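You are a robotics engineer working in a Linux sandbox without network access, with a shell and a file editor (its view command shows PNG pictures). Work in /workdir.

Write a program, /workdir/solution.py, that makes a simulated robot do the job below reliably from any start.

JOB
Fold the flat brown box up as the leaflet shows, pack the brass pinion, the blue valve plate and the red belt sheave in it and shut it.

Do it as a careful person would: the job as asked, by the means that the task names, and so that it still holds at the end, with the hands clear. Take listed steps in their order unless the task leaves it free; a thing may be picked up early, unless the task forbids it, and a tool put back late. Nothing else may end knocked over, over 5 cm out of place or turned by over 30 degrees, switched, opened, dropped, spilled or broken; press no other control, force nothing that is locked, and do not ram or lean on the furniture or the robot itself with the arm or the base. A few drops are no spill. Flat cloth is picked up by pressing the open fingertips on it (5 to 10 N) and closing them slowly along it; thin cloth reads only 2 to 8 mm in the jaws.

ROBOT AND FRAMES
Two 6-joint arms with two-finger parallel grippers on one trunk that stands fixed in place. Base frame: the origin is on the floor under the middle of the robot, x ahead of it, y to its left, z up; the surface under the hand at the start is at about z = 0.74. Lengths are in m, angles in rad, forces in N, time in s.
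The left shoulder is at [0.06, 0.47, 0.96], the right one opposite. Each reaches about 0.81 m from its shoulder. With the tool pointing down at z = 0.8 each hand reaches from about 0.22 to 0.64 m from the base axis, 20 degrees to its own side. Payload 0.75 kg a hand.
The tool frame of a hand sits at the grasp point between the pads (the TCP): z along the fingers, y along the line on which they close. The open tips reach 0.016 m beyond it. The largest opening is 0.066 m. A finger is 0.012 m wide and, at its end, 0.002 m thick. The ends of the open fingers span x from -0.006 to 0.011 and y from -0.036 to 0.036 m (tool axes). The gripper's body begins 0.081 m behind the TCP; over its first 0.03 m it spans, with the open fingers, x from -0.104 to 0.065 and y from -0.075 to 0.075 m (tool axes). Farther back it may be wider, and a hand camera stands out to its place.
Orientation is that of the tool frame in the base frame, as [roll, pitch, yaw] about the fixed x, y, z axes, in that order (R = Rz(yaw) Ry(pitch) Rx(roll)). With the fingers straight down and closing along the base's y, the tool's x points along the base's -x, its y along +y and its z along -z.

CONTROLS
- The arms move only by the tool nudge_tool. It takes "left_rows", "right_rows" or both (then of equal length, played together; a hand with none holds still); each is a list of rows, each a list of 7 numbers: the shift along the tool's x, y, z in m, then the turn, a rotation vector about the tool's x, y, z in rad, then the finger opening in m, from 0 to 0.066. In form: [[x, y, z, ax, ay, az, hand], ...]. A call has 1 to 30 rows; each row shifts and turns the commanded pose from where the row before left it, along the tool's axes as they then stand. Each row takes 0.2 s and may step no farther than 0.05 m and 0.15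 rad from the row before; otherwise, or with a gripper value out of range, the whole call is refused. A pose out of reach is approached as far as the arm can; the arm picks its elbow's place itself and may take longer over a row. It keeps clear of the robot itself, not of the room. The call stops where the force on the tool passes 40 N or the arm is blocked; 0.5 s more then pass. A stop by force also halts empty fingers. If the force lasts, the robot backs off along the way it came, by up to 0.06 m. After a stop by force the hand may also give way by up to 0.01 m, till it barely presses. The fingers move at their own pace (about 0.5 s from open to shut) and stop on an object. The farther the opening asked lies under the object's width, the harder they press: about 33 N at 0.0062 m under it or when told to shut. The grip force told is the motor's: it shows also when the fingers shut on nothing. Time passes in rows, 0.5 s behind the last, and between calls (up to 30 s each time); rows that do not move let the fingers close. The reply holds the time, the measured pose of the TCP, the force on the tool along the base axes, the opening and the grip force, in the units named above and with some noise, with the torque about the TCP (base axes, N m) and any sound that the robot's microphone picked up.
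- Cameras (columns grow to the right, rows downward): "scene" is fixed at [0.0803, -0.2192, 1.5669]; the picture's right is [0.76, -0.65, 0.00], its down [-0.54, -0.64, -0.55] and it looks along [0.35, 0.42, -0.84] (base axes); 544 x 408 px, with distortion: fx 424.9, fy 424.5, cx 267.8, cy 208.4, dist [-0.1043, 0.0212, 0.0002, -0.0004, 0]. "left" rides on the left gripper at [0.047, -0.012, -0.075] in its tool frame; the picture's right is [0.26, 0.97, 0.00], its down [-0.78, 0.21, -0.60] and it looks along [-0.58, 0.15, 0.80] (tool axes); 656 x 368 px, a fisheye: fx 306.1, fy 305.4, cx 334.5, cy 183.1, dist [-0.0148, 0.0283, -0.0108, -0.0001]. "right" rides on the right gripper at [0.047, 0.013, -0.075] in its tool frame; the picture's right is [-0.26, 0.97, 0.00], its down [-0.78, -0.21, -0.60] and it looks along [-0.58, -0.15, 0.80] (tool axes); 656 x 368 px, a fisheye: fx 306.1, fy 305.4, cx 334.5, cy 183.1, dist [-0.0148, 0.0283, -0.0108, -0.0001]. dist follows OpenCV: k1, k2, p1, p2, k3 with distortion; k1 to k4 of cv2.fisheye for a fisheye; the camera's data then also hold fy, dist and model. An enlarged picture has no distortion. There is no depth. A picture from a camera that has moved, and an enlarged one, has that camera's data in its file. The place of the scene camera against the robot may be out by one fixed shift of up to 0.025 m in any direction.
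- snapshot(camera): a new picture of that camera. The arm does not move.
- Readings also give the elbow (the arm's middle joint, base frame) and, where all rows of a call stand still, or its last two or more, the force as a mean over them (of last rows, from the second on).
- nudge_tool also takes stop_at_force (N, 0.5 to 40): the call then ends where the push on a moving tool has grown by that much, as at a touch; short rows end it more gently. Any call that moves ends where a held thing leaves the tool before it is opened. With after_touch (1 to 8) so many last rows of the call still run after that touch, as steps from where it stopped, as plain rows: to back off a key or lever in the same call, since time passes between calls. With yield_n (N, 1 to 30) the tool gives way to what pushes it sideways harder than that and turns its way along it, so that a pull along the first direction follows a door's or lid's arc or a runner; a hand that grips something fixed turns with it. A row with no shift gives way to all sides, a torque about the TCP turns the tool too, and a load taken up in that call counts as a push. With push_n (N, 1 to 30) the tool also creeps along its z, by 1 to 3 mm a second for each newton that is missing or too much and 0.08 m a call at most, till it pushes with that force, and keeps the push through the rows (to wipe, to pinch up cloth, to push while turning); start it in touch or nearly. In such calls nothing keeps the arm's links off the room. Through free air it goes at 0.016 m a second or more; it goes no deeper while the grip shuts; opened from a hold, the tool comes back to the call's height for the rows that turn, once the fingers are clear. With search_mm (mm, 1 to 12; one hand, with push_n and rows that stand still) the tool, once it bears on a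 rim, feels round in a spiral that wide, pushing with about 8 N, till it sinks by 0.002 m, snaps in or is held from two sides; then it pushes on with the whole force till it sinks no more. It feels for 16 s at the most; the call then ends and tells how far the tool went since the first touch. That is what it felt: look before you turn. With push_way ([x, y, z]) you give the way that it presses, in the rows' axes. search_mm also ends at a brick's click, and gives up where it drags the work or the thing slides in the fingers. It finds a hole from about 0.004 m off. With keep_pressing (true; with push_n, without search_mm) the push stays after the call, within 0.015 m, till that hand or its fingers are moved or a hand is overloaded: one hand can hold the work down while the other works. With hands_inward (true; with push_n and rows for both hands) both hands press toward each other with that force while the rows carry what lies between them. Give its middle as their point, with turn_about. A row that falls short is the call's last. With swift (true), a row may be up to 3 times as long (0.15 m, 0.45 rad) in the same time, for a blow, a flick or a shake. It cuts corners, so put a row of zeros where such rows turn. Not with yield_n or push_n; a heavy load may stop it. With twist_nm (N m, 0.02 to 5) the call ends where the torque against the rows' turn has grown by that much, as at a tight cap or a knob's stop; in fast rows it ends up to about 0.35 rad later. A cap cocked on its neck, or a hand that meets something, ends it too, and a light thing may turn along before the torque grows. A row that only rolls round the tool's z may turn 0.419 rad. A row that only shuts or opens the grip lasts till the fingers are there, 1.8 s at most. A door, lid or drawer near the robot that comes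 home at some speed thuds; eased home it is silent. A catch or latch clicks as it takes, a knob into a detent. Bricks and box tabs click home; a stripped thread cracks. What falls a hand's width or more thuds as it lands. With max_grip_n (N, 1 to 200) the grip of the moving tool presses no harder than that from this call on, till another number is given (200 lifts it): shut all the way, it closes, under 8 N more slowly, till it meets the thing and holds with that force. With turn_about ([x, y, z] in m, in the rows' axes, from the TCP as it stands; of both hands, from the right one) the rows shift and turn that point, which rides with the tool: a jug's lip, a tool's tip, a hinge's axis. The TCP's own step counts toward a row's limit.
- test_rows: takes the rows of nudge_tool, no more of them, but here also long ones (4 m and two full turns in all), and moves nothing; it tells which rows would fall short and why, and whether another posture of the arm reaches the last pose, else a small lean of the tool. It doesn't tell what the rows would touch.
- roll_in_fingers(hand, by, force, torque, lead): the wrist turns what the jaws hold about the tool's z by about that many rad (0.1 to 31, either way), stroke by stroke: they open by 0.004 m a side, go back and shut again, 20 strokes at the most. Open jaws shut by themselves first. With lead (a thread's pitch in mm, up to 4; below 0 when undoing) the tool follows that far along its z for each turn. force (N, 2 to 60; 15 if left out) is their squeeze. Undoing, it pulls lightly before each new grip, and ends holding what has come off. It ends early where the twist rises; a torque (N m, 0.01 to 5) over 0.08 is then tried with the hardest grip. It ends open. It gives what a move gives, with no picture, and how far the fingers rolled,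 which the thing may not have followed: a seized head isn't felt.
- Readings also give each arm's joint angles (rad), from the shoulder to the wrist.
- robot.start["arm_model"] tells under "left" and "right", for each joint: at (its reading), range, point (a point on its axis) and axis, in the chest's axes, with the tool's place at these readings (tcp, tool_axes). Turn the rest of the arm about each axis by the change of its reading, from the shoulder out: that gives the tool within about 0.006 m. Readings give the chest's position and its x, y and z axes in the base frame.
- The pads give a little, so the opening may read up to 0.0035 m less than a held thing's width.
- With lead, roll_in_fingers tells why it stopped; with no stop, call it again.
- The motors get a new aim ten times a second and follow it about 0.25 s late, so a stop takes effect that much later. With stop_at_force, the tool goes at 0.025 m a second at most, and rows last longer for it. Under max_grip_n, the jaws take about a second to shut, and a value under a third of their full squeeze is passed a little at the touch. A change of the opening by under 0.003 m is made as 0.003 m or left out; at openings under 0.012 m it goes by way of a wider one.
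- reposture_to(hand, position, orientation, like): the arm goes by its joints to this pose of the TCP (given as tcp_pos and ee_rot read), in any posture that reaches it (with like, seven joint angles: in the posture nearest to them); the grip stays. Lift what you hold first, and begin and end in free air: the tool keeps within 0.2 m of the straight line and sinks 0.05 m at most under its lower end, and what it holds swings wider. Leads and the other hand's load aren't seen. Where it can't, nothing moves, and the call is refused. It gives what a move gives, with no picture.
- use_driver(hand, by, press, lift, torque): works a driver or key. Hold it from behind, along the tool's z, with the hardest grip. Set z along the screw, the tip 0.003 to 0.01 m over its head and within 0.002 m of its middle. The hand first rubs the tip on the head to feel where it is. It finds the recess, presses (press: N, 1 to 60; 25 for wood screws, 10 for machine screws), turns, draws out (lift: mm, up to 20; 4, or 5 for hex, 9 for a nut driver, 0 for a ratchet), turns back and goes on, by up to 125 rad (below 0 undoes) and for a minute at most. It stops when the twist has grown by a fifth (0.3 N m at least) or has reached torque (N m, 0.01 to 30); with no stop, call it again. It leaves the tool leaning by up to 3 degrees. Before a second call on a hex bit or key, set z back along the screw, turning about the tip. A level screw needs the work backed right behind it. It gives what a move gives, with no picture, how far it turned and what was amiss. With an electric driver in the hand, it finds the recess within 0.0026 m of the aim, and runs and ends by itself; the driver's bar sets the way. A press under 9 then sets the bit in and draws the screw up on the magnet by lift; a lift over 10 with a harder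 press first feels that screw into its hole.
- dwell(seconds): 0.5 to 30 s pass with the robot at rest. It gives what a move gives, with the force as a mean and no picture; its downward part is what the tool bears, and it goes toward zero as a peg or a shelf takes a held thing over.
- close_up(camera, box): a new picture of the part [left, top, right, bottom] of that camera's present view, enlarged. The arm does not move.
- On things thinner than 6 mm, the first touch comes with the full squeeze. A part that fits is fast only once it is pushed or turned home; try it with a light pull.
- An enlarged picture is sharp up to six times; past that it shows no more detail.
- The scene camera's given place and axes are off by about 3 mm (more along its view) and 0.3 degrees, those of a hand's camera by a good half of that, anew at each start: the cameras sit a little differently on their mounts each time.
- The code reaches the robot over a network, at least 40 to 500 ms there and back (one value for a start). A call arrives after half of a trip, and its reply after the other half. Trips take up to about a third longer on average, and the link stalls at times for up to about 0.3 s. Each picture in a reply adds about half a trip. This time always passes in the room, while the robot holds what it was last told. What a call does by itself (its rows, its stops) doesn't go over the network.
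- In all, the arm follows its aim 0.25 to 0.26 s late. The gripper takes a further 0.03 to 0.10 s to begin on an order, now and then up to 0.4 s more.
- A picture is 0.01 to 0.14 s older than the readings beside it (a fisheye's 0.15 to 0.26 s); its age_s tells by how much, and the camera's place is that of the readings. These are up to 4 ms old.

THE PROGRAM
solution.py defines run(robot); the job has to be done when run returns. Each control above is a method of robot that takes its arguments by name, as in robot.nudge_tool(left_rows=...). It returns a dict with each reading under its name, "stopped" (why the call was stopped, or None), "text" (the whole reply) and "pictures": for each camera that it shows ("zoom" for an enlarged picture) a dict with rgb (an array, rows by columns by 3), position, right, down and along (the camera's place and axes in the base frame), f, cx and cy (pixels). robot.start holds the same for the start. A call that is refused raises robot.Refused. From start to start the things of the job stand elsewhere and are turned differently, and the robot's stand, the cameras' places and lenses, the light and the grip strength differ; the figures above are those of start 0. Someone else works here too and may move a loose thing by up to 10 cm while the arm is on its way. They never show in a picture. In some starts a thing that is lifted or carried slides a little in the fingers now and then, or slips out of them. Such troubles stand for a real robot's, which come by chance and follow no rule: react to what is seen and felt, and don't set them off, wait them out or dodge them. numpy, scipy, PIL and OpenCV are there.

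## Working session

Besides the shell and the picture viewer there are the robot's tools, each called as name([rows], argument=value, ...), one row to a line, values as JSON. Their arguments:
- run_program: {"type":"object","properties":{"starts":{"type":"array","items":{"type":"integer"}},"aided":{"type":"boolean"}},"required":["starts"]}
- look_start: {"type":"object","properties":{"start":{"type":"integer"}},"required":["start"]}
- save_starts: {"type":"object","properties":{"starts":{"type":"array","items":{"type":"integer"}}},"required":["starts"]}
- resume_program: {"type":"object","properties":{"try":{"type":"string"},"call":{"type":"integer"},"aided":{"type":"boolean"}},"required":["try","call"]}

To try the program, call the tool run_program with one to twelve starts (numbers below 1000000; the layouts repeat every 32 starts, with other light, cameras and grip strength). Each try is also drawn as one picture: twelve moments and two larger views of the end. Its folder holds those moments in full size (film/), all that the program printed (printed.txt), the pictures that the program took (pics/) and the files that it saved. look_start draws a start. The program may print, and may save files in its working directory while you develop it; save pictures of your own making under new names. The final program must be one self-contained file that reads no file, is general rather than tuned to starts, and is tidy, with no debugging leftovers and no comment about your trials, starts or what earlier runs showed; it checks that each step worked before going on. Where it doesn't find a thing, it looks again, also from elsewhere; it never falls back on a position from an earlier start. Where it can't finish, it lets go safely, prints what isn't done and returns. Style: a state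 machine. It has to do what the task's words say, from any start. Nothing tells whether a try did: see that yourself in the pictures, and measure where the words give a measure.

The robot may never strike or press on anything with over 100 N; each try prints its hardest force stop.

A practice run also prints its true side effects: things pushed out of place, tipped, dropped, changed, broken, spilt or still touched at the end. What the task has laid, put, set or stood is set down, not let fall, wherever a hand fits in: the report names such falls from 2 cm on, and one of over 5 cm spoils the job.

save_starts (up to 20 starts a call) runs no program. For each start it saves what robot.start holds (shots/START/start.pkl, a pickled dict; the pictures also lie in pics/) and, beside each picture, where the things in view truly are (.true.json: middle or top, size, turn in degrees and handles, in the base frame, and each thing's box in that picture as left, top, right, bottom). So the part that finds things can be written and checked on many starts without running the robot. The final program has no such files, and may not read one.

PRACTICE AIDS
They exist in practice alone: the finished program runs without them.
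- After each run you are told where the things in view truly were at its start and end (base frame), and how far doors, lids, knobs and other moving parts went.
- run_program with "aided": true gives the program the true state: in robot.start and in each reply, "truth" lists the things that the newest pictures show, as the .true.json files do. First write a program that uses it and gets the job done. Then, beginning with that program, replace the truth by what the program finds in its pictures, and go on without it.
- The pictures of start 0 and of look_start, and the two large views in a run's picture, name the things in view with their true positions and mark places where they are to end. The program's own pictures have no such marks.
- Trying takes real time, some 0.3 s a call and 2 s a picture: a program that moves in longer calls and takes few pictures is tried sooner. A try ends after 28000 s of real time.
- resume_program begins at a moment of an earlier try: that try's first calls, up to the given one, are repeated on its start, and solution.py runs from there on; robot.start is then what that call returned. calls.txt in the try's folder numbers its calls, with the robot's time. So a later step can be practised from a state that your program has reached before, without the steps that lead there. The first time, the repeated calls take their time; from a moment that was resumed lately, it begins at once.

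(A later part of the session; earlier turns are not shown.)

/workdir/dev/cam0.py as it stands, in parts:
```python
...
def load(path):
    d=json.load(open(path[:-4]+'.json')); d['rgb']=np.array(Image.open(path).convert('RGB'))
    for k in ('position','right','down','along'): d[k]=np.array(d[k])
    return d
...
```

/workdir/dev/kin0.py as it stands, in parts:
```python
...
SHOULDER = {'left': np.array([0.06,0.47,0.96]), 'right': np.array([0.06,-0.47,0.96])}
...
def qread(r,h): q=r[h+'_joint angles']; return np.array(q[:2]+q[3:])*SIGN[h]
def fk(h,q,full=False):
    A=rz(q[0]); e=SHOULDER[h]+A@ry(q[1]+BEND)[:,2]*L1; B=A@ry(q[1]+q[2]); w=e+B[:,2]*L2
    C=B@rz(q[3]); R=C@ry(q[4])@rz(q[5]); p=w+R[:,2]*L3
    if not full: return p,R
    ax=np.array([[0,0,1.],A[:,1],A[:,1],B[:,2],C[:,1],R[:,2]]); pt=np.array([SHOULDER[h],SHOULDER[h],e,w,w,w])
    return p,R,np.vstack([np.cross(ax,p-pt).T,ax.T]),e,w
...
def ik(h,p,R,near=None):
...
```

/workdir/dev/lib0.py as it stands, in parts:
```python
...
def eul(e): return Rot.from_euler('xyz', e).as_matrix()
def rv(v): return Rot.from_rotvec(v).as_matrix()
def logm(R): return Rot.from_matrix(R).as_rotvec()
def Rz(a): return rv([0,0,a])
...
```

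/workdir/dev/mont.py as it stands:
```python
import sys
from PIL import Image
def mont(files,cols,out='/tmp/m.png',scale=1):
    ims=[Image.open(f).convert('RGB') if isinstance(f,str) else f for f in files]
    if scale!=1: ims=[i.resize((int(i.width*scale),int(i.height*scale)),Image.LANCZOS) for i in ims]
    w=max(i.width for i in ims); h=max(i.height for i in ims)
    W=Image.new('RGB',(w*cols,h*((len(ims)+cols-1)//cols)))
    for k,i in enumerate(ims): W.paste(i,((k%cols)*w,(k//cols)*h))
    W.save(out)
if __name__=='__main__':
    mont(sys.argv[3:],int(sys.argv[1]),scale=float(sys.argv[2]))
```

View /tmp/m.png

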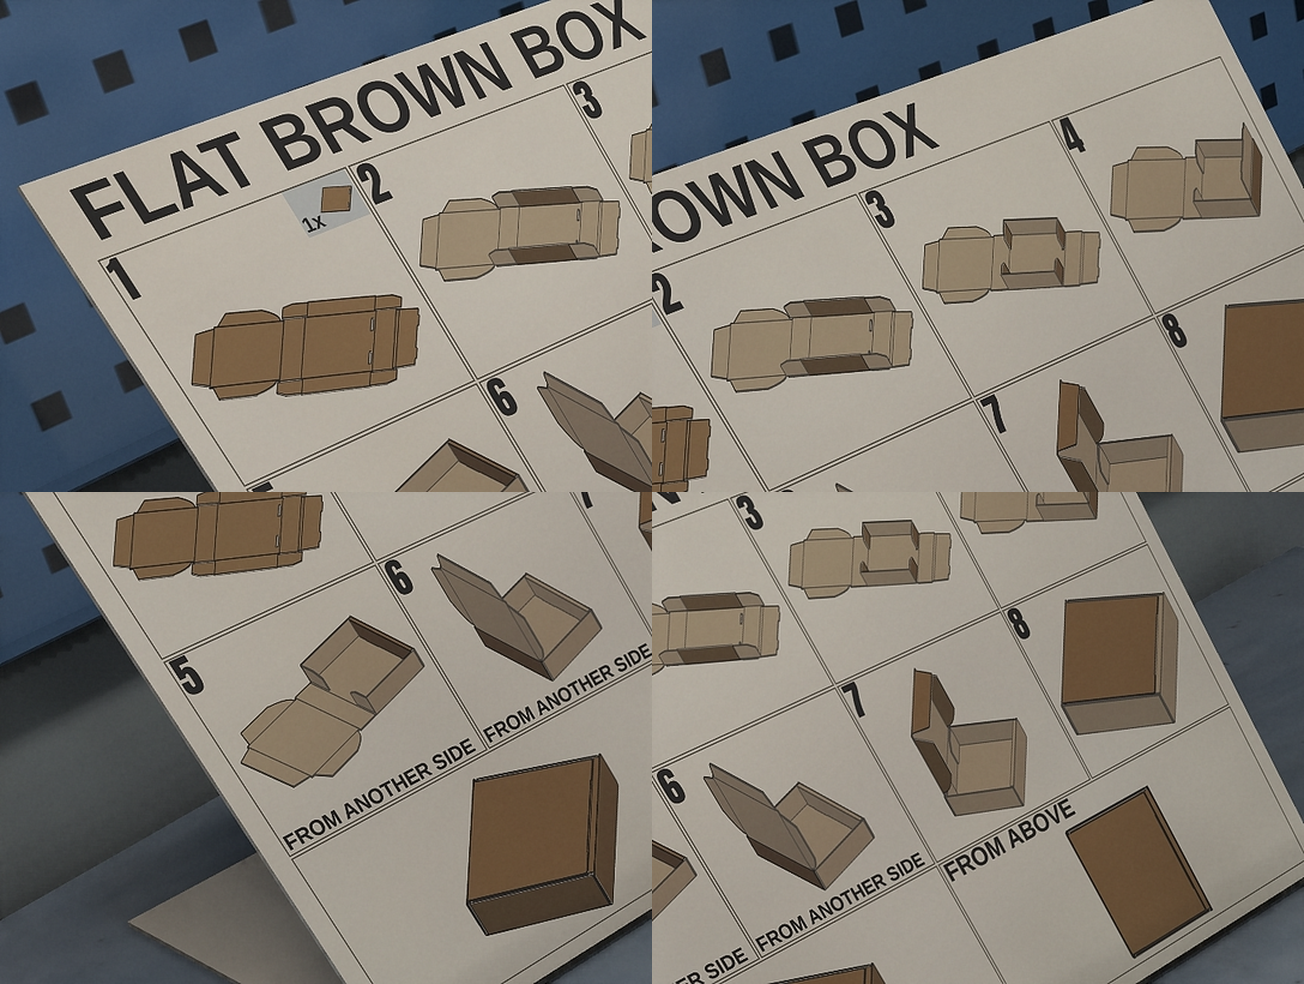

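```bash
cd /workdir; ls /tmp/cal14.pkl || python3 /tmp/a.py; cat > /tmp/b.py <<'E'
exec(open('/workdir/dev/fit0.py').read())
L=pickle.load(open('/tmp/cal14.pkl','rb'))
for h in ('left','right'):
    print(h)
    for l in L:
        if l['h']!=h: continue
        qs=np.array(l['qs']); q=qread(l['r2'],h); q1=qread(l['r'],h)
        print(np.round(qs[-1],2),'dq',np.round((qs[-1]-qs[-2])*1000).astype(int),'err',np.round((q-qs[-1])*1000).astype(int),'settle',np.round((q-q1)*1000).astype(int), l['r2'][h+'_contact_force'])
E
python3 /tmp/b.py
```

```text
/tmp/cal14.pkl
left
[-0.88  0.61  1.66  0.86  0.83 -0.53] dq [ 15  36  50 146 -90 -29] err [ -3  -6 -11 -14  -1  12] settle [ 0  0  4  7 -5  0] [0.9, -1.7, 2.4]
[-0.74  0.43  1.83 -0.17  0.4   0.52] dq [  35  -16   20 -351  -32  358] err [ -6  18 -12  -8   5   0] settle [  0   0   0 -18  -2   7] [5.2, -6.6, -2.9]
[-0.88  0.74  0.98 -0.3   1.24 -1.56] dq [  -2   20  -44  -29   24 -118] err [ 7 -6  6  0  4  7] settle [  0   7 -12  -3   9  -3] [-9.3, 12.3, -1.1]
[-0.58  0.66  1.29 -0.44  0.78 -1.34] dq [ 49   6  21 -39 -63  45] err [  2  15 -14 -10  13   1] settle [ 2  0  0 -4 -1  1] [6.9, -5.2, 0.4]
[-0.72  0.67  1.32 -0.57  1.23 -0.86] dq [-34  13 -11  -4  75  59] err [ 3  0 -1 -1  0 -2] settle [0 0 0 0 1 0] [-4.6, 3.9, -0.4]
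[-0.95  0.3   1.85  0.66  0.7  -1.7 ] dq [ -32  -20   57  221  -13 -189] err [ 4  8 -2 -4 -1  2] settle [ 0 -2  3  5 -3 -5] [6.6, -6.8, -2.5]
[-1.08  0.42  1.66  0.88  0.88 -0.69] dq [-10   9 -11  25   6 102] err [ 4 -9  7 -6  4 -4] settle [ 0  3 -4  0  0  5] [-4.6, 8.3, -0.1]
[-0.53  0.85  0.82 -0.3   1.52  1.17] dq [  37  129 -224  -40  200   85] err [-3 -8 12 -3 -2 -7] settle [ 0  3 -9 -1  7  2] [-13.2, 7.0, -1.0]
[-0.72  1.08  0.62 -0.7   1.21  0.65] dq [-30  39 -36 -49 -60 -69] err [  0   5 -10   4   7  -2] settle [ 0  0  0 -2 -2  0] [-6.0, 5.0, 0.7]
[-0.98  0.6   1.41  0.31  1.1   0.  ] dq [-39 -22  55 117  38 -99] err [ 2 20 -9 -3  0  3] settle [ 0 -6  7  7 -1 -4] [6.6, -9.2, -1.5]
[-0.66  0.86  0.72 -0.2   1.41  1.18] dq [  39   97 -204  -67  129  130] err [ -6  -7   9  -2   3 -12] settle [ 0  5 -5 -5  3  4] [-14.2, 10.2, -2.3]
[-0.63  0.52  1.39 -0.21  1.01  0.63] dq [   6  -52   99    3  -61 -115] err [-6 18 -6 -3  3 10] settle [ 0 -2  4  2 -3 -2] [9.2, -6.6, -0.7]
[-0.93  0.73  1.26 -0.33  0.84 -0.01] dq [-40  39 -35 -15 -24 -91] err [ 3 -7  9  3  2  2] settle [ 0  0  0  0 -4 -4] [-7.0, 9.4, 0.3]
[-0.77  0.89  0.69  0.32  1.47 -1.63] dq [  18   65 -140   21  113  -76] err [ -3  11 -18 -10  15  14] settle [ 0  4 -7  0  5  0] [-11.5, 12.5, -2.8]
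[-0.8   0.76  1.32 -0.03  0.64  1.35] dq [  3  16 -21 -44  22 160] err [-6 -8  2 -2  6 -8] settle [ 0  0  0 -4 -2  2] [-3.4, 2.8, 1.1]
[-0.86  0.65  1.39  0.41  1.    0.93] dq [-13 -17  11  77 100 -70] err [  7  19 -16  -7   6   9] settle [-2  0  0  3  3 -2] [7.0, -7.0, -3.0]
[-0.93  0.91  0.98  0.62  0.88 -1.3 ] dq [  -9   32  -54   24   26 -135] err [  7  -3   2 -17   4  16] settle [ 0  2  0  0  0 -2] [-7.8, 13.0, 1.3]
[-1.09  0.71  1.34  0.57  0.93 -2.17] dq [ -26  -30   53  -21    3 -137] err [  7  24 -16  -2   7   8] settle [ 0  0  2  0  2 -9] [5.7, -9.7, -3.3]
[-0.66  0.62  1.32 -0.31  0.95 -1.35] dq [  86   17  -49 -162   80  143] err [ 2  0 -2 -5 10 -4] settle [ 0  0 -3 -7  5  2] [-7.2, 6.1, 0.2]
[-0.62  0.37  1.59 -0.19  1.11  0.59] dq [ -1 -20  23  16  -1 114] err [ 1 15 -7 -7 -1 -7] settle [0 0 2 0 0 2] [8.0, -6.2, -0.8]
[-0.99  0.8   1.31  0.93  0.71 -0.09] dq [ -31   76  -62  170    0 -103] err [  4 -11  19   1   0   2] settle [ 0  4 -1 12 -2 -4] [-5.7, 8.6, 2.2]
[-0.74  0.59  1.64 -0.12  0.62  0.2 ] dq [  40  -18   44 -149   -2   68] err [-6 16 -7 -4  3  1] settle [ 0 -2  2 -7  0  2] [6.4, -6.9, -3.7]
[-0.89  0.36  1.77  0.44  0.93 -0.81] dq [ -28  -31    4   62   99 -148] err [ 2 12 -7  0  4  3] settle [ 0  0  0  6  5 -1] [2.8, -3.7, -3.3]
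[-1.06  0.56  1.38  0.15  0.73 -1.75] dq [ -24   28  -40    6  -40 -136] err [  5 -10  14   1   2   9] settle [ 0  1 -3  0 -1 -2] [-4.4, 9.2, 0.0]
right
[0.86 0.69 1.42 0.45 0.72 0.92] dq [ 20  80 -88  23 -20  26] err [ -7   4  -9 -15  15   3] settle [ 0  4 -4  3 -3  2] [-5.4, -5.7, 3.3]
[ 0.89  0.48  1.73  0.08  0.7  -1.72] dq [   2  -16   30  -14  -28 -115] err [ -6  25 -15 -10  11  10] settle [ 0  0  0  0  0 -7] [5.4, 6.5, -3.7]
[0.89 0.58 1.65 0.26 0.54 0.6 ] dq [  5   4  -3 -11 -13 137] err [-10   1   1   2   8 -11] settle [ 2  0  0  0 -1  4] [-4.0, -6.2, 2.3]
[0.75 0.44 1.49 0.21 1.11 1.52] dq [-23  -9 -27  11  71  99] err [ 3 27  0 -5  5 -8] settle [0 0 0 2 2 0] [-0.3, 0.9, -4.2]
[ 0.99  0.78  1.3  -0.33  0.51  1.8 ] dq [  32   75  -58 -146  -79   98] err [-7  8 -7  1 17 -9] settle [ 0  2 -2 -7 -2  2] [-4.4, -8.5, 2.1]
[0.75 0.62 1.43 0.66 0.93 1.18] dq [-41 -12  16 102  91 -39] err [  2  28 -15 -14   3  13] settle [0 0 0 3 4 0] [7.8, 8.3, -3.4]
[0.49 0.88 1.11 0.56 1.32 0.2 ] dq [ -30   45  -65  -30   57 -125] err [-2  1  0  0  4 10] settle [-2  3 -3  0  0 -2] [-9.5, -5.1, 1.0]
[0.77 0.64 1.43 0.6  0.97 1.01] dq [ 63 -33  31 -12 -58 186] err [ -1  26 -12 -11   7   3] settle [ 0 -2  4 -1 -3  4] [7.4, 7.1, -3.7]
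[ 0.95  0.71  1.12 -0.    1.05 -0.27] dq [  9  -7  10 -29 -28 -97] err [ -8  22 -15  -5   8   1] settle [ 0  0  2 -2 -4  0] [5.9, 6.5, -0.7]
[ 0.94  0.95  0.64 -0.58  1.37  0.02] dq [  -3   79 -144 -105   85   20] err [ -3  12 -14   3  15 -15] settle [ 0  2 -3  0  2  0] [-8.7, -14.6, -0.9]
[ 0.6   0.81  1.09  0.56  1.31 -0.66] dq [-37  26  11 110  49 -80] err [  6   9 -18 -10  14   8] settle [ 0  2  0  1  5 -2] [-6.6, -4.3, 1.6]
[ 1.04  0.68  1.4  -0.4   1.35  2.11] dq [ 10  35 -46   5  84 111] err [-10  -3   5  -4   2  -8] settle [ 0  2 -2  0  2  2] [-2.9, -8.3, 1.1]
[ 1.04  0.36  1.88 -1.05  0.76  2.51] dq [  -9  -40   72 -159  -85  118] err [  1  20 -10   8   4 -15] settle [ 0 -2  1 -7 -4  2] [3.8, 8.1, -2.4]
[ 1.06  0.65  1.17 -0.37  1.   -0.91] dq [   6   33  -68   13   56 -138] err [-6  4  0 -9  5  6] settle [ 0  3 -7  0  4 -3] [-5.4, -10.0, -1.2]
[ 0.56  0.45  1.56  0.64  0.83 -0.99] dq [-52  -6  32 109   4 -23] err [ 2 25 -8 -4  0  4] settle [0 0 0 5 0 0] [8.9, 4.7, -1.6]
[ 0.88  0.49  1.53  0.04  0.9  -0.18] dq [  79   34  -35 -124   66  184] err [-4 -4 10 -2 -1 -4] settle [ 0  1 -2 -7  5  2] [-4.4, -7.5, 0.9]
[0.9  0.7  1.22 0.18 1.03 1.53] dq [  2  11 -14  10  -3 123] err [-10   1   1  -4   7  -6] settle [0 0 0 2 0 5] [-6.5, -8.4, 0.0]
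[ 0.55  0.84  0.78  0.36  1.7  -0.71] dq [ -13   27  -64  -13   61 -120] err [  3  12 -14   3   6   6] settle [ 0  0 -1  0  0 -4] [-12.9, -8.1, -1.7]
[ 0.89  0.6   1.39  0.23  0.87 -0.82] dq [  60  -11   60  -31 -125    5] err [-8 27 -7 -6  6 -7] settle [ 0 -2  6 -4 -3  1] [7.7, 9.5, -2.5]
[ 0.96  0.44  1.68 -0.2   0.53 -1.49] dq [  3 -19  40 -48 -52 -73] err [-14  25 -13   4  10  -5] settle [ 0  0  1 -2 -2 -4] [5.4, 7.7, -2.8]
[0.89 0.59 1.46 0.24 0.71 1.23] dq [ -2  -1   9  18 -20 108] err [ 2  5 -9  0  6 -9] settle [0 0 0 2 2 1] [-1.1, -1.0, 2.1]
[0.73 0.99 0.78 0.66 1.26 0.36] dq [ -19  108 -195   29  140  -74] err [ 0  9 -8 -7  7 14] settle [ 0  2 -5  2  1  0] [-11.3, -9.3, 1.9]
[ 0.92  0.57  1.35 -0.46  0.96  0.2 ] dq [  20  -39   80 -131  -48   21] err [-11  28 -15   5   8 -13] settle [ 0 -2  1 -5  0  0] [7.0, 9.2, -0.8]
[ 1.01  0.68  1.01 -0.41  1.41  1.86] dq [  2   8 -26  14  28 112] err [-10   8  -7   1   9 -13] settle [2 0 0 0 0 4] [-5.1, -7.9, -0.9]
```

```bash
cd /workdir; cat > /tmp/b.py <<'E'
exec(open('/workdir/dev/fit0.py').read())
L=pickle.load(open('/tmp/cal14.pkl','rb'))
for h in ('left','right'):
    print(h); T=[];E=[];D=[]
    for l in L:
        if l['h']!=h: continue
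        qs=np.array(l['qs']); q=qread(l['r2'],h); r=l['r2']
        p,R,J,e,w=fk(h,q,True); tau=J.T@np.r_[r[h+'_contact_force'],r[h+'_torque']]
        pm,Rm=np.array(r[h+'_tcp_pos']),eul(r[h+'_ee_rot']); qi=ik(h,pm,Rm,q)
        T.append(tau);E.append(qi-qs[-1]);D.append(qs[-1]-qs[-2])
        print('tau',np.round(tau,2),'err',np.round(E[-1]*1000).astype(int),'sg',np.sign(D[-1]).astype(int),np.round((qi-q)*1000,1))
    T,E,D=map(np.array,(T,E,D))
    for j in range(6):
        A=np.c_[E[:,j],np.ones(len(E))]; c=np.linalg.lstsq(A,T[:,j],rcond=None)[0]; print(j,c,np.std(T[:,j]-A@c),np.std(T[:,j]))
print(L[0]['r2']['text'])
E
python3 /tmp/b.py
```

```text
left
tau [-0.34 -1.34 -1.22  0.28 -0.2   0.02] err [ -3  -7  -8 -12  -5  10] sg [ 1  1  1  1 -1 -1] [ 0.7 -0.5  2.9  1.7 -3.3 -1.6]
tau [-0.53  0.55 -2.01 -0.18 -1.05 -0.05] err [ -5  18 -12  -8   5   0] sg [ 1 -1  1 -1 -1  1] [ 1.2  0.4  0.3 -0.1 -0.   0.3]
tau [-0.48  1.35  3.88  0.44  2.96  0.13] err [ 5 -4  3  1  5  6] sg [-1  1 -1 -1  1 -1] [-1.   1.5 -2.4  0.9  1.1 -1.4]
tau [ 0.17 -0.86 -2.45 -0.27 -1.4  -0.01] err [  1  16 -13  -9  12   0] sg [ 1  1  1 -1 -1  1] [-1.   0.2  1.4  1.2 -1.  -1.2]
tau [-0.55  0.71  1.81  0.29  1.04 -0.07] err [ 3 -2  3 -1 -3 -2] sg [-1  1 -1 -1  1  1] [ 0.2 -2.   3.9 -0.4 -3.1 -0.3]
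tau [-0.06  0.65 -2.23  0.37 -1.33  0.03] err [ 4  8 -2 -3  0 -2] sg [-1 -1  1  1 -1 -1] [ 0.4 -0.2  0.4  1.9  0.3 -3.3]
tau [ 1.09  0.4   2.76 -0.69  1.54 -0.09] err [  4 -10   7  -6   6  -4] sg [-1  1 -1  1  1  1] [-0.2 -0.7  0.1 -0.5  1.9 -0.4]
tau [-1.16  1.51  3.56  0.09  2.89 -0.12] err [-2 -7 11 -4 -1 -8] sg [ 1  1 -1 -1  1  1] [ 0.9  1.2 -0.9 -1.4  0.7 -1.1]
tau [-1.14  0.4   1.28  0.13  1.56  0.07] err [ -1   6 -12   4   7  -3] sg [-1  1 -1 -1 -1 -1] [-1.   1.4 -2.6 -0.9  0.2 -1.2]
tau [-0.52 -0.44 -3.14  0.23 -2.15  0.08] err [ 3 20 -8 -4 -2  3] sg [-1 -1  1  1  1 -1] [ 0.5  0.4  1.1 -1.3 -1.9 -0.2]
tau [-1.07  2.15  4.2  -0.02  3.49 -0.11] err [ -5  -7   8  -3   3 -12] sg [ 1  1 -1 -1  1  1] [ 0.9 -0.  -1.2 -1.2  0.1 -0. ]
tau [ 0.39 -0.28 -3.   -0.12 -2.06  0.05] err [-5 18 -5 -3  3  8] sg [ 1 -1  1  1 -1 -1] [ 0.1 -0.2  0.3  0.  -0.2 -1.7]
tau [-0.69  1.3   3.55  0.34  2.3   0.15] err [ 3 -7  8  2  3  4] sg [-1  1 -1 -1 -1 -1] [-0.   0.4 -0.6 -1.   1.   1.8]
tau [ 1.42  2.44  4.04 -0.06  3.31  0.13] err [ -4  10 -18  -7  15  12] sg [ 1  1 -1  1  1 -1] [-0.7 -0.7  0.   3.   0.4 -2.6]
tau [-0.25  0.11  1.17 -0.07  0.83 -0.06] err [-7 -8  6 -3  3 -6] sg [ 1  1 -1 -1  1  1] [-0.8 -0.6  3.1 -1.5 -3.3  2.2]
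tau [-0.42  0.29 -2.37  0.18 -1.97  0.07] err [  8  20 -14  -8   4  10] sg [-1 -1  1  1  1 -1] [ 1.3  0.3  1.8 -1.3 -1.7  0.8]
tau [ 2.25  0.98  3.39 -0.12  2.7   0.06] err [  6  -4   2 -15   4  13] sg [-1  1 -1  1  1 -1] [-0.7 -0.7  0.5  2.9 -0.  -3.2]
tau [-0.85  0.26 -2.6   0.39 -2.14  0.14] err [  7  23 -15  -1   5   8] sg [-1 -1  1 -1  1 -1] [-0.5 -0.4  1.2  0.7 -1.4  0.2]
tau [-0.17  0.63  2.64  0.25  1.69 -0.02] err [ 1  0 -1 -4  9 -7] sg [ 1  1 -1 -1  1  1] [-1.1 -0.3  1.   1.5 -1.5 -3. ]
tau [ 0.27 -0.17 -2.88 -0.27 -1.95 -0.09] err [ 1 15 -7 -8 -2 -9] sg [-1 -1  1  1 -1  1] [ 0.1  0.4  0.3 -0.7 -1.5 -1.4]
tau [ 0.99  0.04  2.35 -0.32  1.54  0.08] err [  4 -11  18   3   0  -1] sg [-1  1 -1  1  1 -1] [-0.   0.3 -1.2  2.   0.3 -2.8]
tau [-0.22  0.47 -2.35 -0.14 -1.47 -0.03] err [-5 16 -6 -6  0  2] sg [ 1 -1  1 -1 -1  1] [ 0.5  0.1  1.  -2.2 -2.8  0.6]
tau [-0.5   0.99 -0.75 -0.05 -1.    0.07] err [ 2 11 -6  0  3  2] sg [-1 -1  1  1  1 -1] [-0.4 -1.2  1.2  0.2 -0.8 -1. ]
tau [0.45 0.73 3.01 0.12 1.89 0.16] err [  5 -11  16   4   1   8] sg [-1  1 -1  1 -1 -1] [-0.2 -0.5  2.4  2.2 -1.5 -1.8]
0 [36.3115 -0.1098] 0.808814112767406 0.8234773407871755
1 [-19.2836   0.6216] 0.8140665334320628 0.8438997771147451
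2 [168.9756   0.8513] 2.141762096432496 2.714620179262098
3 [18.0624  0.1036] 0.25652295225778093 0.26978345775811896
4 [99.2277  0.1442] 1.9070610444519556 1.960701143756815
5 [9.3453 0.0133] 0.057038771635575074 0.08572309762837081
right
tau [ 0.78 -0.65  1.64 -0.15  1.43 -0.12] err [ -7   5  -8 -16  14   5] sg [ 1  1 -1  1 -1  1] [-0.2  0.3  0.8 -0.6 -1.3  2.1]
tau [-0.18  0.74 -1.97  0.07 -1.33  0.08] err [ -6  24 -16 -10  13  10] sg [ 1 -1  1 -1 -1 -1] [-0.2 -0.3 -1.1 -0.   1.5  0.4]
tau [-0.16 -0.02  2.08 -0.18  1.28 -0.05] err [-11   0   2   3   6 -13] sg [ 1  1 -1 -1 -1  1] [-1.1 -0.9  1.6  1.  -1.5 -2.3]
tau [ 0.49  1.84  0.96 -0.12 -0.15 -0.12] err [ 4 27  0 -7  3 -4] sg [-1 -1 -1  1  1  1] [ 1.   0.7 -0.  -1.8 -1.9  3.8]
tau [-0.98  0.17  2.32 -0.04  1.58 -0.03] err [-8  8 -6  2 15 -9] sg [ 1  1 -1 -1 -1  1] [-1.2 -0.   1.3  0.4 -1.2  0.4]
tau [-0.74  0.56 -2.53  0.27 -2.13 -0.  ] err [  2  28 -14 -14   4  15] sg [-1 -1  1  1  1 -1] [ 0.3 -0.3  0.5  0.4  0.4  2. ]
tau [ 0.91  0.99  2.82 -0.31  1.98  0.09] err [ 0  1  1 -1  4 11] sg [-1  1 -1 -1  1 -1] [ 1.7 -0.8  0.8 -0.9 -0.2  1.6]
tau [-0.87  0.7  -2.19  0.17 -1.86 -0.06] err [ -1  26 -13 -12   8   4] sg [ 1 -1  1 -1 -1  1] [-0.   0.2 -0.8 -0.6  1.1  0.7]
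tau [-0.58 -0.32 -2.09 -0.07 -1.6   0.08] err [ -8  22 -13  -6   7   2] sg [ 1 -1  1 -1 -1 -1] [ 0.5 -0.3  1.4 -0.4 -1.5  1.4]
tau [-2.7   1.3   3.13 -0.03  3.3  -0.04] err [ -4   9 -11   1  12 -12] sg [-1  1 -1 -1  1  1] [-0.7 -3.   3.6 -2.3 -3.1  2.2]
tau [ 0.82 -0.09  1.6  -0.15  1.48  0.05] err [  6   8 -16  -9  11   7] sg [-1  1  1  1  1 -1] [-0.3 -1.   2.1  1.2 -3.1 -0.3]
tau [-1.39  0.6   2.54 -0.04  1.67 -0.07] err [-9 -4  5 -4  4 -6] sg [ 1  1 -1  1  1  1] [ 1.3 -0.4  0.2  0.6  2.5  1.4]
tau [ 1.39  0.54 -2.15 -0.37 -1.45 -0.03] err [  2  20 -10   5   5 -13] sg [-1 -1  1 -1 -1  1] [ 0.5  0.7  0.  -2.6  1.2  2.2]
tau [-0.92  1.14  3.17  0.2   2.11  0.06] err [ -6   4   3 -10   4   8] sg [ 1  1 -1  1  1 -1] [ 0.8 -0.2  2.2 -1.4 -1.5  2.3]
tau [-1.29  0.34 -2.36  0.14 -1.78  0.04] err [ 2 24 -7 -3  0  5] sg [-1 -1  1  1  1 -1] [-0.2 -0.3  0.5  1.6 -0.   0.5]
tau [-0.62  0.24  2.45 -0.23  1.54 -0.04] err [-3 -3  9 -2 -1 -3] sg [ 1  1 -1 -1  1  1] [ 0.3  1.4 -1.2 -0.4  0.3  0.8]
tau [ 0.31  1.12  3.14 -0.28  2.06 -0.13] err [-9  1  1 -6  7 -4] sg [ 1  1 -1  1 -1  1] [ 0.9 -0.6  0.2 -2.1  0.3  1.9]
tau [ 0.87  1.53  3.41 -0.16  2.83  0.06] err [  2  11 -13   3   5   7] sg [-1  1 -1 -1  1 -1] [-1.2 -0.9  0.8  0.  -0.5  1.2]
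tau [-0.25  0.13 -2.97  0.08 -2.09 -0.06] err [-8 27 -9 -4  6 -7] sg [ 1 -1  1 -1 -1  1] [ 0.1 -0.1 -2.1  1.8 -0.3  0.1]
tau [ 0.16  0.72 -2.08  0.1  -1.3   0.14] err [-13  24 -13   6   8  -4] sg [ 1 -1  1 -1 -1 -1] [ 0.7 -1.2  0.4  1.6 -1.7  1.2]
tau [ 0.25 -1.14 -0.37 -0.04  0.02 -0.11] err [ 1  5 -8 -1  3 -7] sg [-1 -1  1  1 -1  1] [-0.5 -0.5  1.5 -1.3 -3.   1.7]
tau [ 1.99  0.43  2.6  -0.1   2.82  0.02] err [ 1  9 -7 -9  6 14] sg [-1  1 -1  1  1 -1] [ 0.8 -0.   0.6 -1.3 -0.3  0.3]
tau [ 0.9  -0.28 -2.92 -0.2  -2.08 -0.03] err [-11  28 -12   4   6 -11] sg [ 1 -1  1 -1 -1  1] [-0.1 -0.2  2.8 -1.2 -2.5  1.5]
tau [-0.65  0.7   2.31  0.11  1.82 -0.05] err [-10   6  -7   1   9 -12] sg [ 1  1 -1  1  1  1] [-0.2 -1.7  0.5  0.1  0.1  0.6]
0 [46.3467  0.0816] 0.9893328444732692 1.020941381286501
1 [4.5517 0.4119] 0.6743284739835956 0.6761983714881745
2 [194.3891   1.8518] 1.9458179852968183 2.3680312550182965
3 [-9.8154 -0.0911] 0.15450392636121796 0.16559164553934017
4 [73.9304 -0.0667] 1.8025448240594732 1.825918797950913
5 [ 4.0264 -0.0111] 0.06461464034652238 0.07382488092780119
clock: 8.5
left_tcp_pos: [0.459, 0.1553, 0.8247]
left_ee_rot: [2.529, 0.192, 2.143]
left_contact_force: [0.9, -1.7, 2.4]
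left_mean force: [1.27, -1.62, 2.51]
left_torque: [0.09, 0.05, 0.05]
left_gripper_width: 0.0661
left_finger_force: 0.0
left_joint angles: [0.888, 0.602, 0.0, 1.646, -0.848, 0.833, 0.522]
left_elbow: [0.1979, 0.3, 1.173]
right_tcp_pos: [0.3017, -0.3781, 1.0183]
right_ee_rot: [3.14, 0.005, 3.142]
right_contact_force: [4.7, 2.0, 2.0]
right_mean force: [5.41, 1.59, 1.3]
right_torque: [-0.04, -0.11, 0.09]
right_gripper_width: 0.0661
right_finger_force: 0.1
right_joint angles: [0.363, -0.325, 0.0, 2.046, 0.0, 1.415, 0.363]
right_elbow: [0.0232, -0.4841, 1.2631]
chest position: [0.0001, 0.0, 0.96]
chest axes: [[1.0, 0.0, 0.0], [0.0, 1.0, 0.0], [0.0, 0.0, 1.0]]
```

```bash
cd /workdir; cat > /tmp/b.py <<'E'
exec(open('/workdir/dev/fit0.py').read())
L=pickle.load(open('/tmp/cal14.pkl','rb'))
for h in ('left','right'):
  for mode in ('lin','6d','sg_lin','sg_6d'):
    A=[];Y=[]
    for l in L:
        if l['h']!=h: continue
        qs=np.array(l['qs']); q=qread(l['r2'],h); r=l['r2']
        p,R,J,e,w=fk(h,q,True)
        pm,Rm=np.array(r[h+'_tcp_pos']),eul(r[h+'_ee_rot']); qi=ik(h,pm,Rm,q); e=qi-qs[-1]
        if mode[:2]=='sg': e=-np.sign(qs[-1]-qs[-2])
        M=np.linalg.pinv(J[:3].T) if 'lin' in mode else np.linalg.inv(J.T)[:3]
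        A.append(np.c_[M*e,M]); Y.append(r[h+'_mean force'])
    A=np.vstack(A);Y=np.concatenate(Y); c=np.linalg.lstsq(A,Y,rcond=None)[0]; print(h,mode,np.round(c,2),np.std(Y-A@c),np.std(Y))
E
python3 /tmp/b.py
```

```text
left lin [-21.04  76.11 296.82 647.73 325.23  -0.    -0.28   2.19  -3.39   2.78   5.07  -0.  ] 2.708170511505907 6.376163455924469
left 6d [  12.36  175.89   20.22 -113.37 -230.34   -2.99   -0.36   -0.82    0.16    0.9     0.54    0.73] 2.9295731059713153 6.376163455924469
left sg_lin [ 0.14  0.5   3.55 -0.07 -0.04 -0.    0.48  1.35 -1.48 -2.64  2.68 -0.  ] 2.2302538902729387 6.376163455924469
left sg_6d [ 0.14  1.2   0.98  0.14  0.13 -0.16  0.77 -0.34 -0.85 -0.57 -0.74 -0.88] 1.6230746397430869 6.376163455924469
right lin [ 77.98 110.26 354.33 203.63 387.89   0.     0.73   1.49  -1.74  -1.07   4.29  -0.  ] 2.9021040265648685 5.933508261830422
right 6d [ 59.38 201.19   8.37 189.62 -69.38 -40.24   0.69  -2.6    0.31  -0.85   0.22  -0.77] 2.543259899979456 5.933508261830422
right sg_lin [ 0.55  0.84  2.84  1.3  -0.2   0.    0.07  1.44 -1.34 -0.15  2.93 -0.  ] 2.4747940113896565 5.933508261830422
right sg_6d [ 0.2   1.7   0.51  0.04  0.06  0.16  0.4   0.02 -0.11 -0.58 -0.22 -0.49] 1.5939731480485195 5.933508261830422
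```

```bash
cd /workdir; cat > /tmp/b.py <<'E'
exec(open('/workdir/dev/fit0.py').read())
from scipy.optimize import least_squares
L=pickle.load(open('/tmp/cal14.pkl','rb'))
A=Rz(np.radians(-7.3)); c=np.array([0.419,0.017,0.7415])
def grav(h,q):
    p,R,J,e,w=fk(h,q,True); ax=J[3:].T; S=SHOULDER[h]
    pts=[(S+e)/2,(e+w)/2,w+R@[-0.01,0,0.07]]; m=[0.8,0.9,0.9]; first=[0,2,4]
    org=[S,S,e,w,w,w]; g=np.zeros(6)
    for j in range(6):
        for P,mm,f in zip(pts,m,[1,2,5]):
            if j<=f: g[j]+=ax[j]@np.cross(P-org[j],[0,0,-9.81*mm])
    return g
for h in ('left','right'):
    D=[]
    for l in L:
        if l['h']!=h: continue
        R,t,n,res,cov=l['fit']
        if n<60 or res>0.4: continue
        d=l['pic']; r=l['r2']; pm,Rm=np.array(r[h+'_tcp_pos']),eul(r[h+'_ee_rot']); q=ik(h,pm,Rm,qread(r,h))
        M=Rot.from_matrix(np.stack([d['right'],d['down'],d['along']])).as_matrix()
        qs=np.array(l['qs'])
        D.append(dict(q=q,Rc=Rm.T@M.T,pc=Rm.T@(d['position']-pm),R=R,t=t,cov=cov,g=grav(h,q),sg=np.sign(qs[-1]-qs[-2]),e=q-qs[-1]))
    Rc=Rot.from_matrix([d['Rc'] for d in D]).mean().as_matrix(); pc=np.mean([d['pc'] for d in D],0); print(h,len(D),pc,np.std([d['pc'] for d in D],0))
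    def res(x,mode,raw=False):
        out=[]
        for d in D:
            q=d['q']+x[:6]
            if 's' in mode: q=q+x[12:18]*d['g']
            if 'b' in mode: q=q+x[18:24]*d['sg']
            if 'k' in mode: q=q+x[18:24]*np.sign(d['g'])
            if 'l' in mode: q=q+x[24:30]*(d['q']-[0,.6,1.3,0,1,0])
            p,R=fk(h,q); Rw=R@Rc@rv(x[9:12]); pw=p+R@(pc+x[6:9])
            Rb=Rw.T@A@Rz(x[32]); tb=Rw.T@(c+[x[30],x[31],0]-pw)
            w=logm(d['R']@Rb.T); dt=d['t']-rv(w)@tb; e=np.r_[dt,w]
            if raw: out.append(np.r_[(dt+np.cross(w,[0,0.03,0.1]))*1000,np.degrees(w)]);continue
            out.append(np.linalg.solve(np.linalg.cholesky(d['cov']*4+np.diag([0.0003**2]*3+[0.002**2]*3)),e))
        if raw: return np.array(out)
        return np.r_[np.concatenate(out),x/np.r_[[0.05]*6,[0.002]*3,[0.004]*3,[0.02]*6,[0.02]*6,[0.03]*6,0.0005,0.0005,0.002]]
    for mode in ('','s','b','k','l','sb','sl','sbl'):
        s=least_squares(res,np.zeros(33),args=(mode,)); x=s.x
        print(mode,round(s.cost),'rms',np.round(res(x,mode,True).std(0),2)); print('   off',np.round(np.degrees(x[:6]),2),'cam',np.round(x[6:9]*1000,1),np.round(np.degrees(x[9:12]),2),'sag',np.round(x[12:18]*1000,1),'bl',np.round(x[18:24]*1000,1),'lin',np.round(x[24:30]*1000,1),np.round(x[30:]*1000,1))
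E
python3 /tmp/b.py
```

```text
left 23 [ 0.0471 -0.0134 -0.0751] [0.0002 0.0002 0.0002]
 217 rms [1.72 1.55 1.94 0.8  0.65 0.22]
   off [-0.68  0.5  -0.72  3.29  2.49 -2.04] cam [-0.1  0.5  0.4] [-0.23 -0.04 -0.05] sag [ 0. -0.  0.  0.  0.  0.] bl [ 0.  0. -0.  0.  0.  0.] lin [0. 0. 0. 0. 0. 0.] [-3.4  4.   1.7]
s 206 rms [1.66 1.47 1.9  0.81 0.65 0.2 ]
   off [-0.7   1.01 -0.66  3.32  2.56 -2.11] cam [-0.1  0.5 -0.3] [-0.21 -0.04 -0.05] sag [ 0.  -0.6 -1.3 -5.4 -6.6  3.4] bl [ 0. -0. -0.  0. -0. -0.] lin [-0. -0. -0.  0. -0. -0.] [-3.1  3.5  2.1]
b 209 rms [1.68 1.51 1.89 0.8  0.65 0.21]
   off [-0.69  0.63 -0.92  3.3   2.55 -2.1 ] cam [-0.1  0.5  0.2] [-0.24 -0.04 -0.05] sag [-0. -0. -0. -0.  0. -0.] bl [-0.4  0.3  0.9  0.  -0.  -0.9] lin [ 0.  0. -0.  0. -0.  0.] [-3.1  3.6  2.2]
k 215 rms [1.74 1.54 1.92 0.81 0.64 0.21]
   off [-0.68  0.46 -0.64  3.3   2.49 -2.05] cam [-0.1  0.5  0.2] [-0.22 -0.03 -0.05] sag [-0.  0.  0.  0. -0. -0.] bl [-0.   1.3 -1.8 -0.6 -0.7 -0.2] lin [ 0.  0. -0. -0.  0. -0.] [-3.4  3.9  1.7]
l 192 rms [1.69 1.48 1.88 0.79 0.66 0.2 ]
   off [-1.04  0.96 -1.24  3.35  2.51 -2.14] cam [-0.   0.5 -1.2] [-0.21 -0.04 -0.05] sag [-0. -0. -0. -0.  0. -0.] bl [-0.  0. -0. -0.  0.  0.] lin [-7.4 -2.3  3.9  2.9  3.  -1.4] [-2.5  2.8  1.8]
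sb 195 rms [1.64 1.37 1.85 0.82 0.65 0.19]
   off [-0.71  1.38 -1.04  3.32  2.63 -2.15] cam [-0.   0.5 -0.7] [-0.2  -0.02 -0.04] sag [  0.   -1.1  -0.5  -8.9 -10.6   2.4] bl [-0.7  0.7  0.7 -0.6 -0.4 -0.7] lin [ 0.  0.  0.  0. -0.  0.] [-2.7  3.   2.5]
sl 185 rms [1.74 1.46 1.82 0.8  0.64 0.2 ]
   off [-1.08  0.08 -1.22  3.36  2.65 -2.19] cam [ 0.   0.5 -1.3] [-0.21 -0.06 -0.07] sag [  0.    2.   -0.5   2.5 -14.1  23.3] bl [ 0.  0.  0. -0. -0. -0.] lin [ -7.8 -12.4   3.8   3.3  -0.7  -1.8] [-2.4  2.5  2.4]
sbl 183 rms [1.71 1.4  1.82 0.81 0.64 0.19]
   off [-1.04  0.37 -1.32  3.35  2.68 -2.21] cam [ 0.   0.4 -1.3] [-0.21 -0.05 -0.06] sag [ -0.    1.4  -0.3   0.9 -14.2  21. ] bl [-0.2  0.4  0.5 -0.3 -0.1 -0.6] lin [ -6.9 -11.    3.    3.1  -0.7  -1.6] [-2.3  2.5  2.7]
right 23 [ 0.0475  0.0123 -0.0756] [0.0002 0.0001 0.0001]
 63 rms [1.53 0.79 0.79 0.22 0.4  0.2 ]
   off [-0.4  -0.44  0.94  0.63 -0.9   0.06] cam [0.  1.4 0.7] [0.01 0.13 0.08] sag [-0. -0.  0. -0.  0.  0.] bl [ 0. -0. -0.  0.  0.  0.] lin [-0.  0. -0. -0. -0. -0.] [ 0.3  0.7 -2.2]
s 62 rms [1.53 0.81 0.78 0.22 0.39 0.2 ]
   off [-0.4  -0.3   0.7   0.63 -0.9   0.06] cam [0.  1.4 0.4] [0.02 0.11 0.07] sag [ 0.  -0.2  1.  -3.1 -2.6 10.1] bl [-0.  0. -0. -0.  0.  0.] lin [ 0.  0. -0. -0.  0.  0.] [ 0.3  0.8 -2.2]
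b 61 rms [1.53 0.78 0.78 0.22 0.4  0.2 ]
   off [-0.4  -0.45  0.95  0.62 -0.91  0.06] cam [-0.   1.4  0.6] [0.01 0.14 0.08] sag [-0.  0. -0. -0. -0.  0.] bl [ 0.  -0.1 -0.4  0.6 -0.2  0.2] lin [ 0. -0.  0. -0.  0. -0.] [ 0.3  0.7 -2.1]
k 63 rms [1.51 0.79 0.78 0.22 0.4  0.2 ]
   off [-0.4  -0.38  0.8   0.63 -0.89  0.06] cam [0.  1.4 0.6] [0.01 0.13 0.07] sag [-0. -0.  0. -0. -0. -0.] bl [ 0.  -1.   2.2  0.  -0.3  0.4] lin [-0.  0.  0. -0. -0. -0.] [ 0.3  0.8 -2.3]
l 57 rms [1.51 0.78 0.77 0.22 0.39 0.2 ]
   off [-0.59 -0.57  1.11  0.63 -0.93  0.06] cam [-0.1  1.4  1.1] [0.01 0.11 0.07] sag [-0.  0.  0.  0. -0. -0.] bl [-0.  0.  0.  0.  0. -0.] lin [ 3.8 -2.4 -2.7  0.9 -0.8  0.5] [ 0.   0.5 -2.5]
sb 59 rms [1.52 0.79 0.77 0.22 0.39 0.2 ]
   off [-0.39 -0.2   0.58  0.61 -0.91  0.07] cam [0.  1.4 0.2] [0.02 0.13 0.08] sag [-0.  -0.4  1.6 -3.2 -6.   5.8] bl [-0.1 -0.1 -0.4  0.6 -0.6  0.3] lin [-0. -0.  0.  0.  0.  0.] [ 0.3  0.8 -2.1]
sl 55 rms [1.52 0.78 0.77 0.21 0.38 0.19]
   off [-0.59 -1.45  1.87  0.63 -0.93  0.06] cam [0.  1.4 1. ] [0.03 0.11 0.06] sag [-0.   1.9 -3.7 -8.3  0.6  0.7] bl [-0.  0. -0. -0. -0. -0.] lin [  3.9 -11.5  -4.6  -2.5  -1.1   0.7] [ 0.1  0.5 -2.4]
sbl 52 rms [1.53 0.78 0.77 0.21 0.39 0.19]
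   off [-0.67 -1.26  1.59  0.62 -0.9   0.07] cam [-0.   1.4  0.9] [0.03 0.12 0.07] sag [-0.   1.5 -2.4 -9.8 -3.3  1.9] bl [-0.5  0.  -0.2  0.5 -0.4  0.2] lin [  5.9 -10.   -3.8  -3.4  -1.5   0.6] [ 0.1  0.5 -2.3]
```

```bash
cd /workdir; cat >> /tmp/b.py <<'E'
    s=least_squares(res,np.zeros(33),args=('',),loss='soft_l1'); x=s.x
    print('   off',np.round(np.degrees(x[:6]),2),'cam',np.round(x[6:9]*1000,1),np.round(np.degrees(x[9:12]),2),np.round(x[30:]*1000,1))
    for d,r in zip(D,res(x,'',True)): print(np.round(r,2),np.round(np.sqrt(np.diag(d['cov']))*1000,1))
E
sed -i "s/for mode in ('','s','b','k','l','sb','sl','sbl'):/for mode in ():/" /tmp/b.py; python3 /tmp/b.py
```

```text
left 23 [ 0.0471 -0.0134 -0.0751] [0.0002 0.0002 0.0002]
   off [-0.71  0.29 -0.34  3.3   2.4  -2.03] cam [-0.   0.7  0.4] [-0.26 -0.06 -0.07] [-4.7  5.   0.8]
[ 6.12  6.11  8.29  3.74 -2.74 -0.86] [1.8 0.6 0.5 3.2 7.9 2. ]
[-0.82  0.26 -0.08 -0.05  0.29  0.1 ] [0.3 0.2 0.1 0.9 0.8 0.7]
[-0.54  0.75  0.28  0.17  0.13  0.15] [0.3 0.2 0.1 0.5 0.9 0.4]
[ 1.68  1.23 -2.47  0.53 -0.5  -0.13] [0.5 0.4 0.5 1.8 2.3 0.4]
[ 0.33 -0.32  0.08 -0.18 -0.14  0.11] [0.3 0.3 0.1 0.8 0.9 0.4]
[ 0.48  0.33 -0.33 -0.05 -0.08 -0.21] [0.6 0.2 0.2 0.7 1.8 0.6]
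[ 0.61  0.15  0.51  0.04 -0.25 -0.01] [0.3 0.1 0.1 0.4 0.8 0.7]
[ 0.88  0.09  1.25  0.16 -0.45 -0.04] [1.3 0.2 0.5 1.1 5.1 1.3]
[-0.45 -0.77 -0.06 -0.2   0.15  0.04] [0.3 0.2 0.  0.7 1.  0.3]
[ 1.23 -0.38  0.6   0.02 -0.37 -0.01] [0.4 0.6 0.5 1.6 1.2 0.9]
[-0.94  0.09 -0.38  0.01  0.26  0.08] [0.3 0.2 0.1 0.7 0.9 0.5]
[ 2.    1.58 -0.76  0.65 -0.55  0.14] [0.4 0.3 0.2 1.1 1.3 0.5]
[ 0.07  0.34  0.19 -0.06 -0.06 -0.07] [0.4 0.3 0.3 1.  1.2 0.8]
[-0.4  -1.59 -1.41 -0.22 -0.03  0.04] [0.3 0.4 0.2 1.5 1.2 0.4]
[ 0.71 -0.52  0.45 -0.13 -0.12 -0.07] [0.3 0.1 0.1 0.6 1.2 0.5]
[ 0.82 -1.84  2.87 -0.34  0.72  0.25] [0.3 1.  1.3 3.8 3.3 1.8]
[ 0.37 -0.5  -0.69 -0.03 -0.09 -0.03] [0.2 0.1 0.1 0.3 0.7 0.3]
[ 0.69 -0.04 -0.39  0.05 -0.1  -0.09] [0.3 0.1 0.1 0.4 1.2 0.3]
[-0.86 -0.08 -0.02 -0.08  0.17 -0.02] [0.3 0.3 0.1 1.  0.8 0.7]
[0.06 1.67 0.52 1.02 0.02 0.13] [ 0.8  3.1  1.7 12.8  4.1  2.5]
[-3.52 -0.11 -0.47 -0.03  0.86 -0.19] [0.9 0.2 0.1 0.9 2.3 0.6]
[-2.28  1.55  0.46  0.35  0.48  0.01] [1.3 1.2 0.5 4.  4.  0.8]
[ 0.51  0.6  -0.22 -0.09 -0.13 -0.05] [0.2 0.2 0.1 0.6 0.6 0.3]
right 23 [ 0.0475  0.0123 -0.0756] [0.0002 0.0001 0.0001]
   off [-0.38 -0.41  0.9   0.63 -0.9   0.07] cam [0.1 1.4 0.5] [0.01 0.13 0.07] [ 0.1  0.9 -2.1]
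[-0.45 -0.39 -0.13 -0.16  0.27 -0.05] [0.2 0.1 0.  0.5 0.7 0.4]
[ 0.09  0.37  0.34 -0.11  0.06  0.04] [0.2 0.1 0.1 0.5 0.4 0.4]
[ 0.13 -0.44 -0.48  0.03  0.1   0.11] [0.2 0.2 0.  0.7 0.7 0.4]
[-1.69 -1.35 -0.8  -0.47  0.46  0.06] [0.8 0.6 0.2 2.4 2.7 0.7]
[ 1.01 -0.39  0.46 -0.05 -0.26  0.08] [0.7 0.6 0.2 2.  2.6 0.3]
[ 0.61  0.32 -0.08  0.11 -0.15 -0.07] [0.2 0.2 0.1 0.7 0.8 0.3]
[-0.28 -0.37  1.33 -0.09  0.15 -0.24] [0.2 0.2 0.2 1.2 0.9 0.6]
[ 0.17 -0.12 -0.05  0.01  0.03 -0.08] [0.2 0.2 0.1 0.7 0.7 0.3]
[-0.51  0.66  0.26  0.05  0.02  0.15] [0.3 0.3 0.1 0.7 0.8 0.7]
[-0.9   0.01  0.38  0.01  0.1  -0.02] [0.2 0.1 0.1 0.3 0.5 0.5]
[ 1.51  1.15 -1.39  0.48 -0.77 -0.43] [0.7 0.5 0.4 1.9 3.3 1.6]
[ 0.44 -1.86  0.29 -0.4   0.18 -0.43] [1.6 1.1 0.7 4.4 6.5 2.2]
[-0.39 -0.64 -0.9  -0.07 -0.13  0.09] [0.2 0.1 0.1 0.3 0.6 0.4]
[ 0.41 -1.13 -0.5   0.08 -0.03 -0.08] [0.3 0.2 0.2 0.4 0.7 0.6]
[-0.52  1.06  0.28  0.26  0.21  0.15] [0.2 0.3 0.1 0.8 0.7 0.8]
[ 0.67  0.29  0.04  0.01 -0.15 -0.  ] [0.3 0.2 0.1 0.6 1.  0.3]
[-1.09  0.21  0.84  0.1   0.12  0.15] [0.2 0.1 0.1 0.3 0.6 0.5]
[ 0.4  -0.05 -0.42 -0.07 -0.05  0.02] [0.3 0.1 0.2 0.3 0.6 0.6]
[ 0.18  0.04 -0.22 -0.04 -0.11  0.05] [0.2 0.1 0.1 0.4 0.5 0.4]
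[-0.38 -0.02  0.19 -0.11  0.18  0.01] [0.3 0.2 0.1 0.6 0.9 0.2]
[ 0.09  1.08  0.58  0.09 -0.05  0.07] [0.3 0.2 0.1 0.8 0.9 0.6]
[-1.24  0.77  1.07  0.45  0.04  0.23] [ 0.9  3.7  0.9 12.3  2.6  2.4]
[ 6.62  1.27  2.47  0.41 -1.57 -0.6 ] [1.8 0.5 0.5 1.9 5.3 2.4]
```

```bash
cd /workdir; python3 dev/mont.py 4 0.62 $(for i in $(seq 0 15); do ls shots/$i/pics/*scene.png; done)
```

```text
(no output)
```

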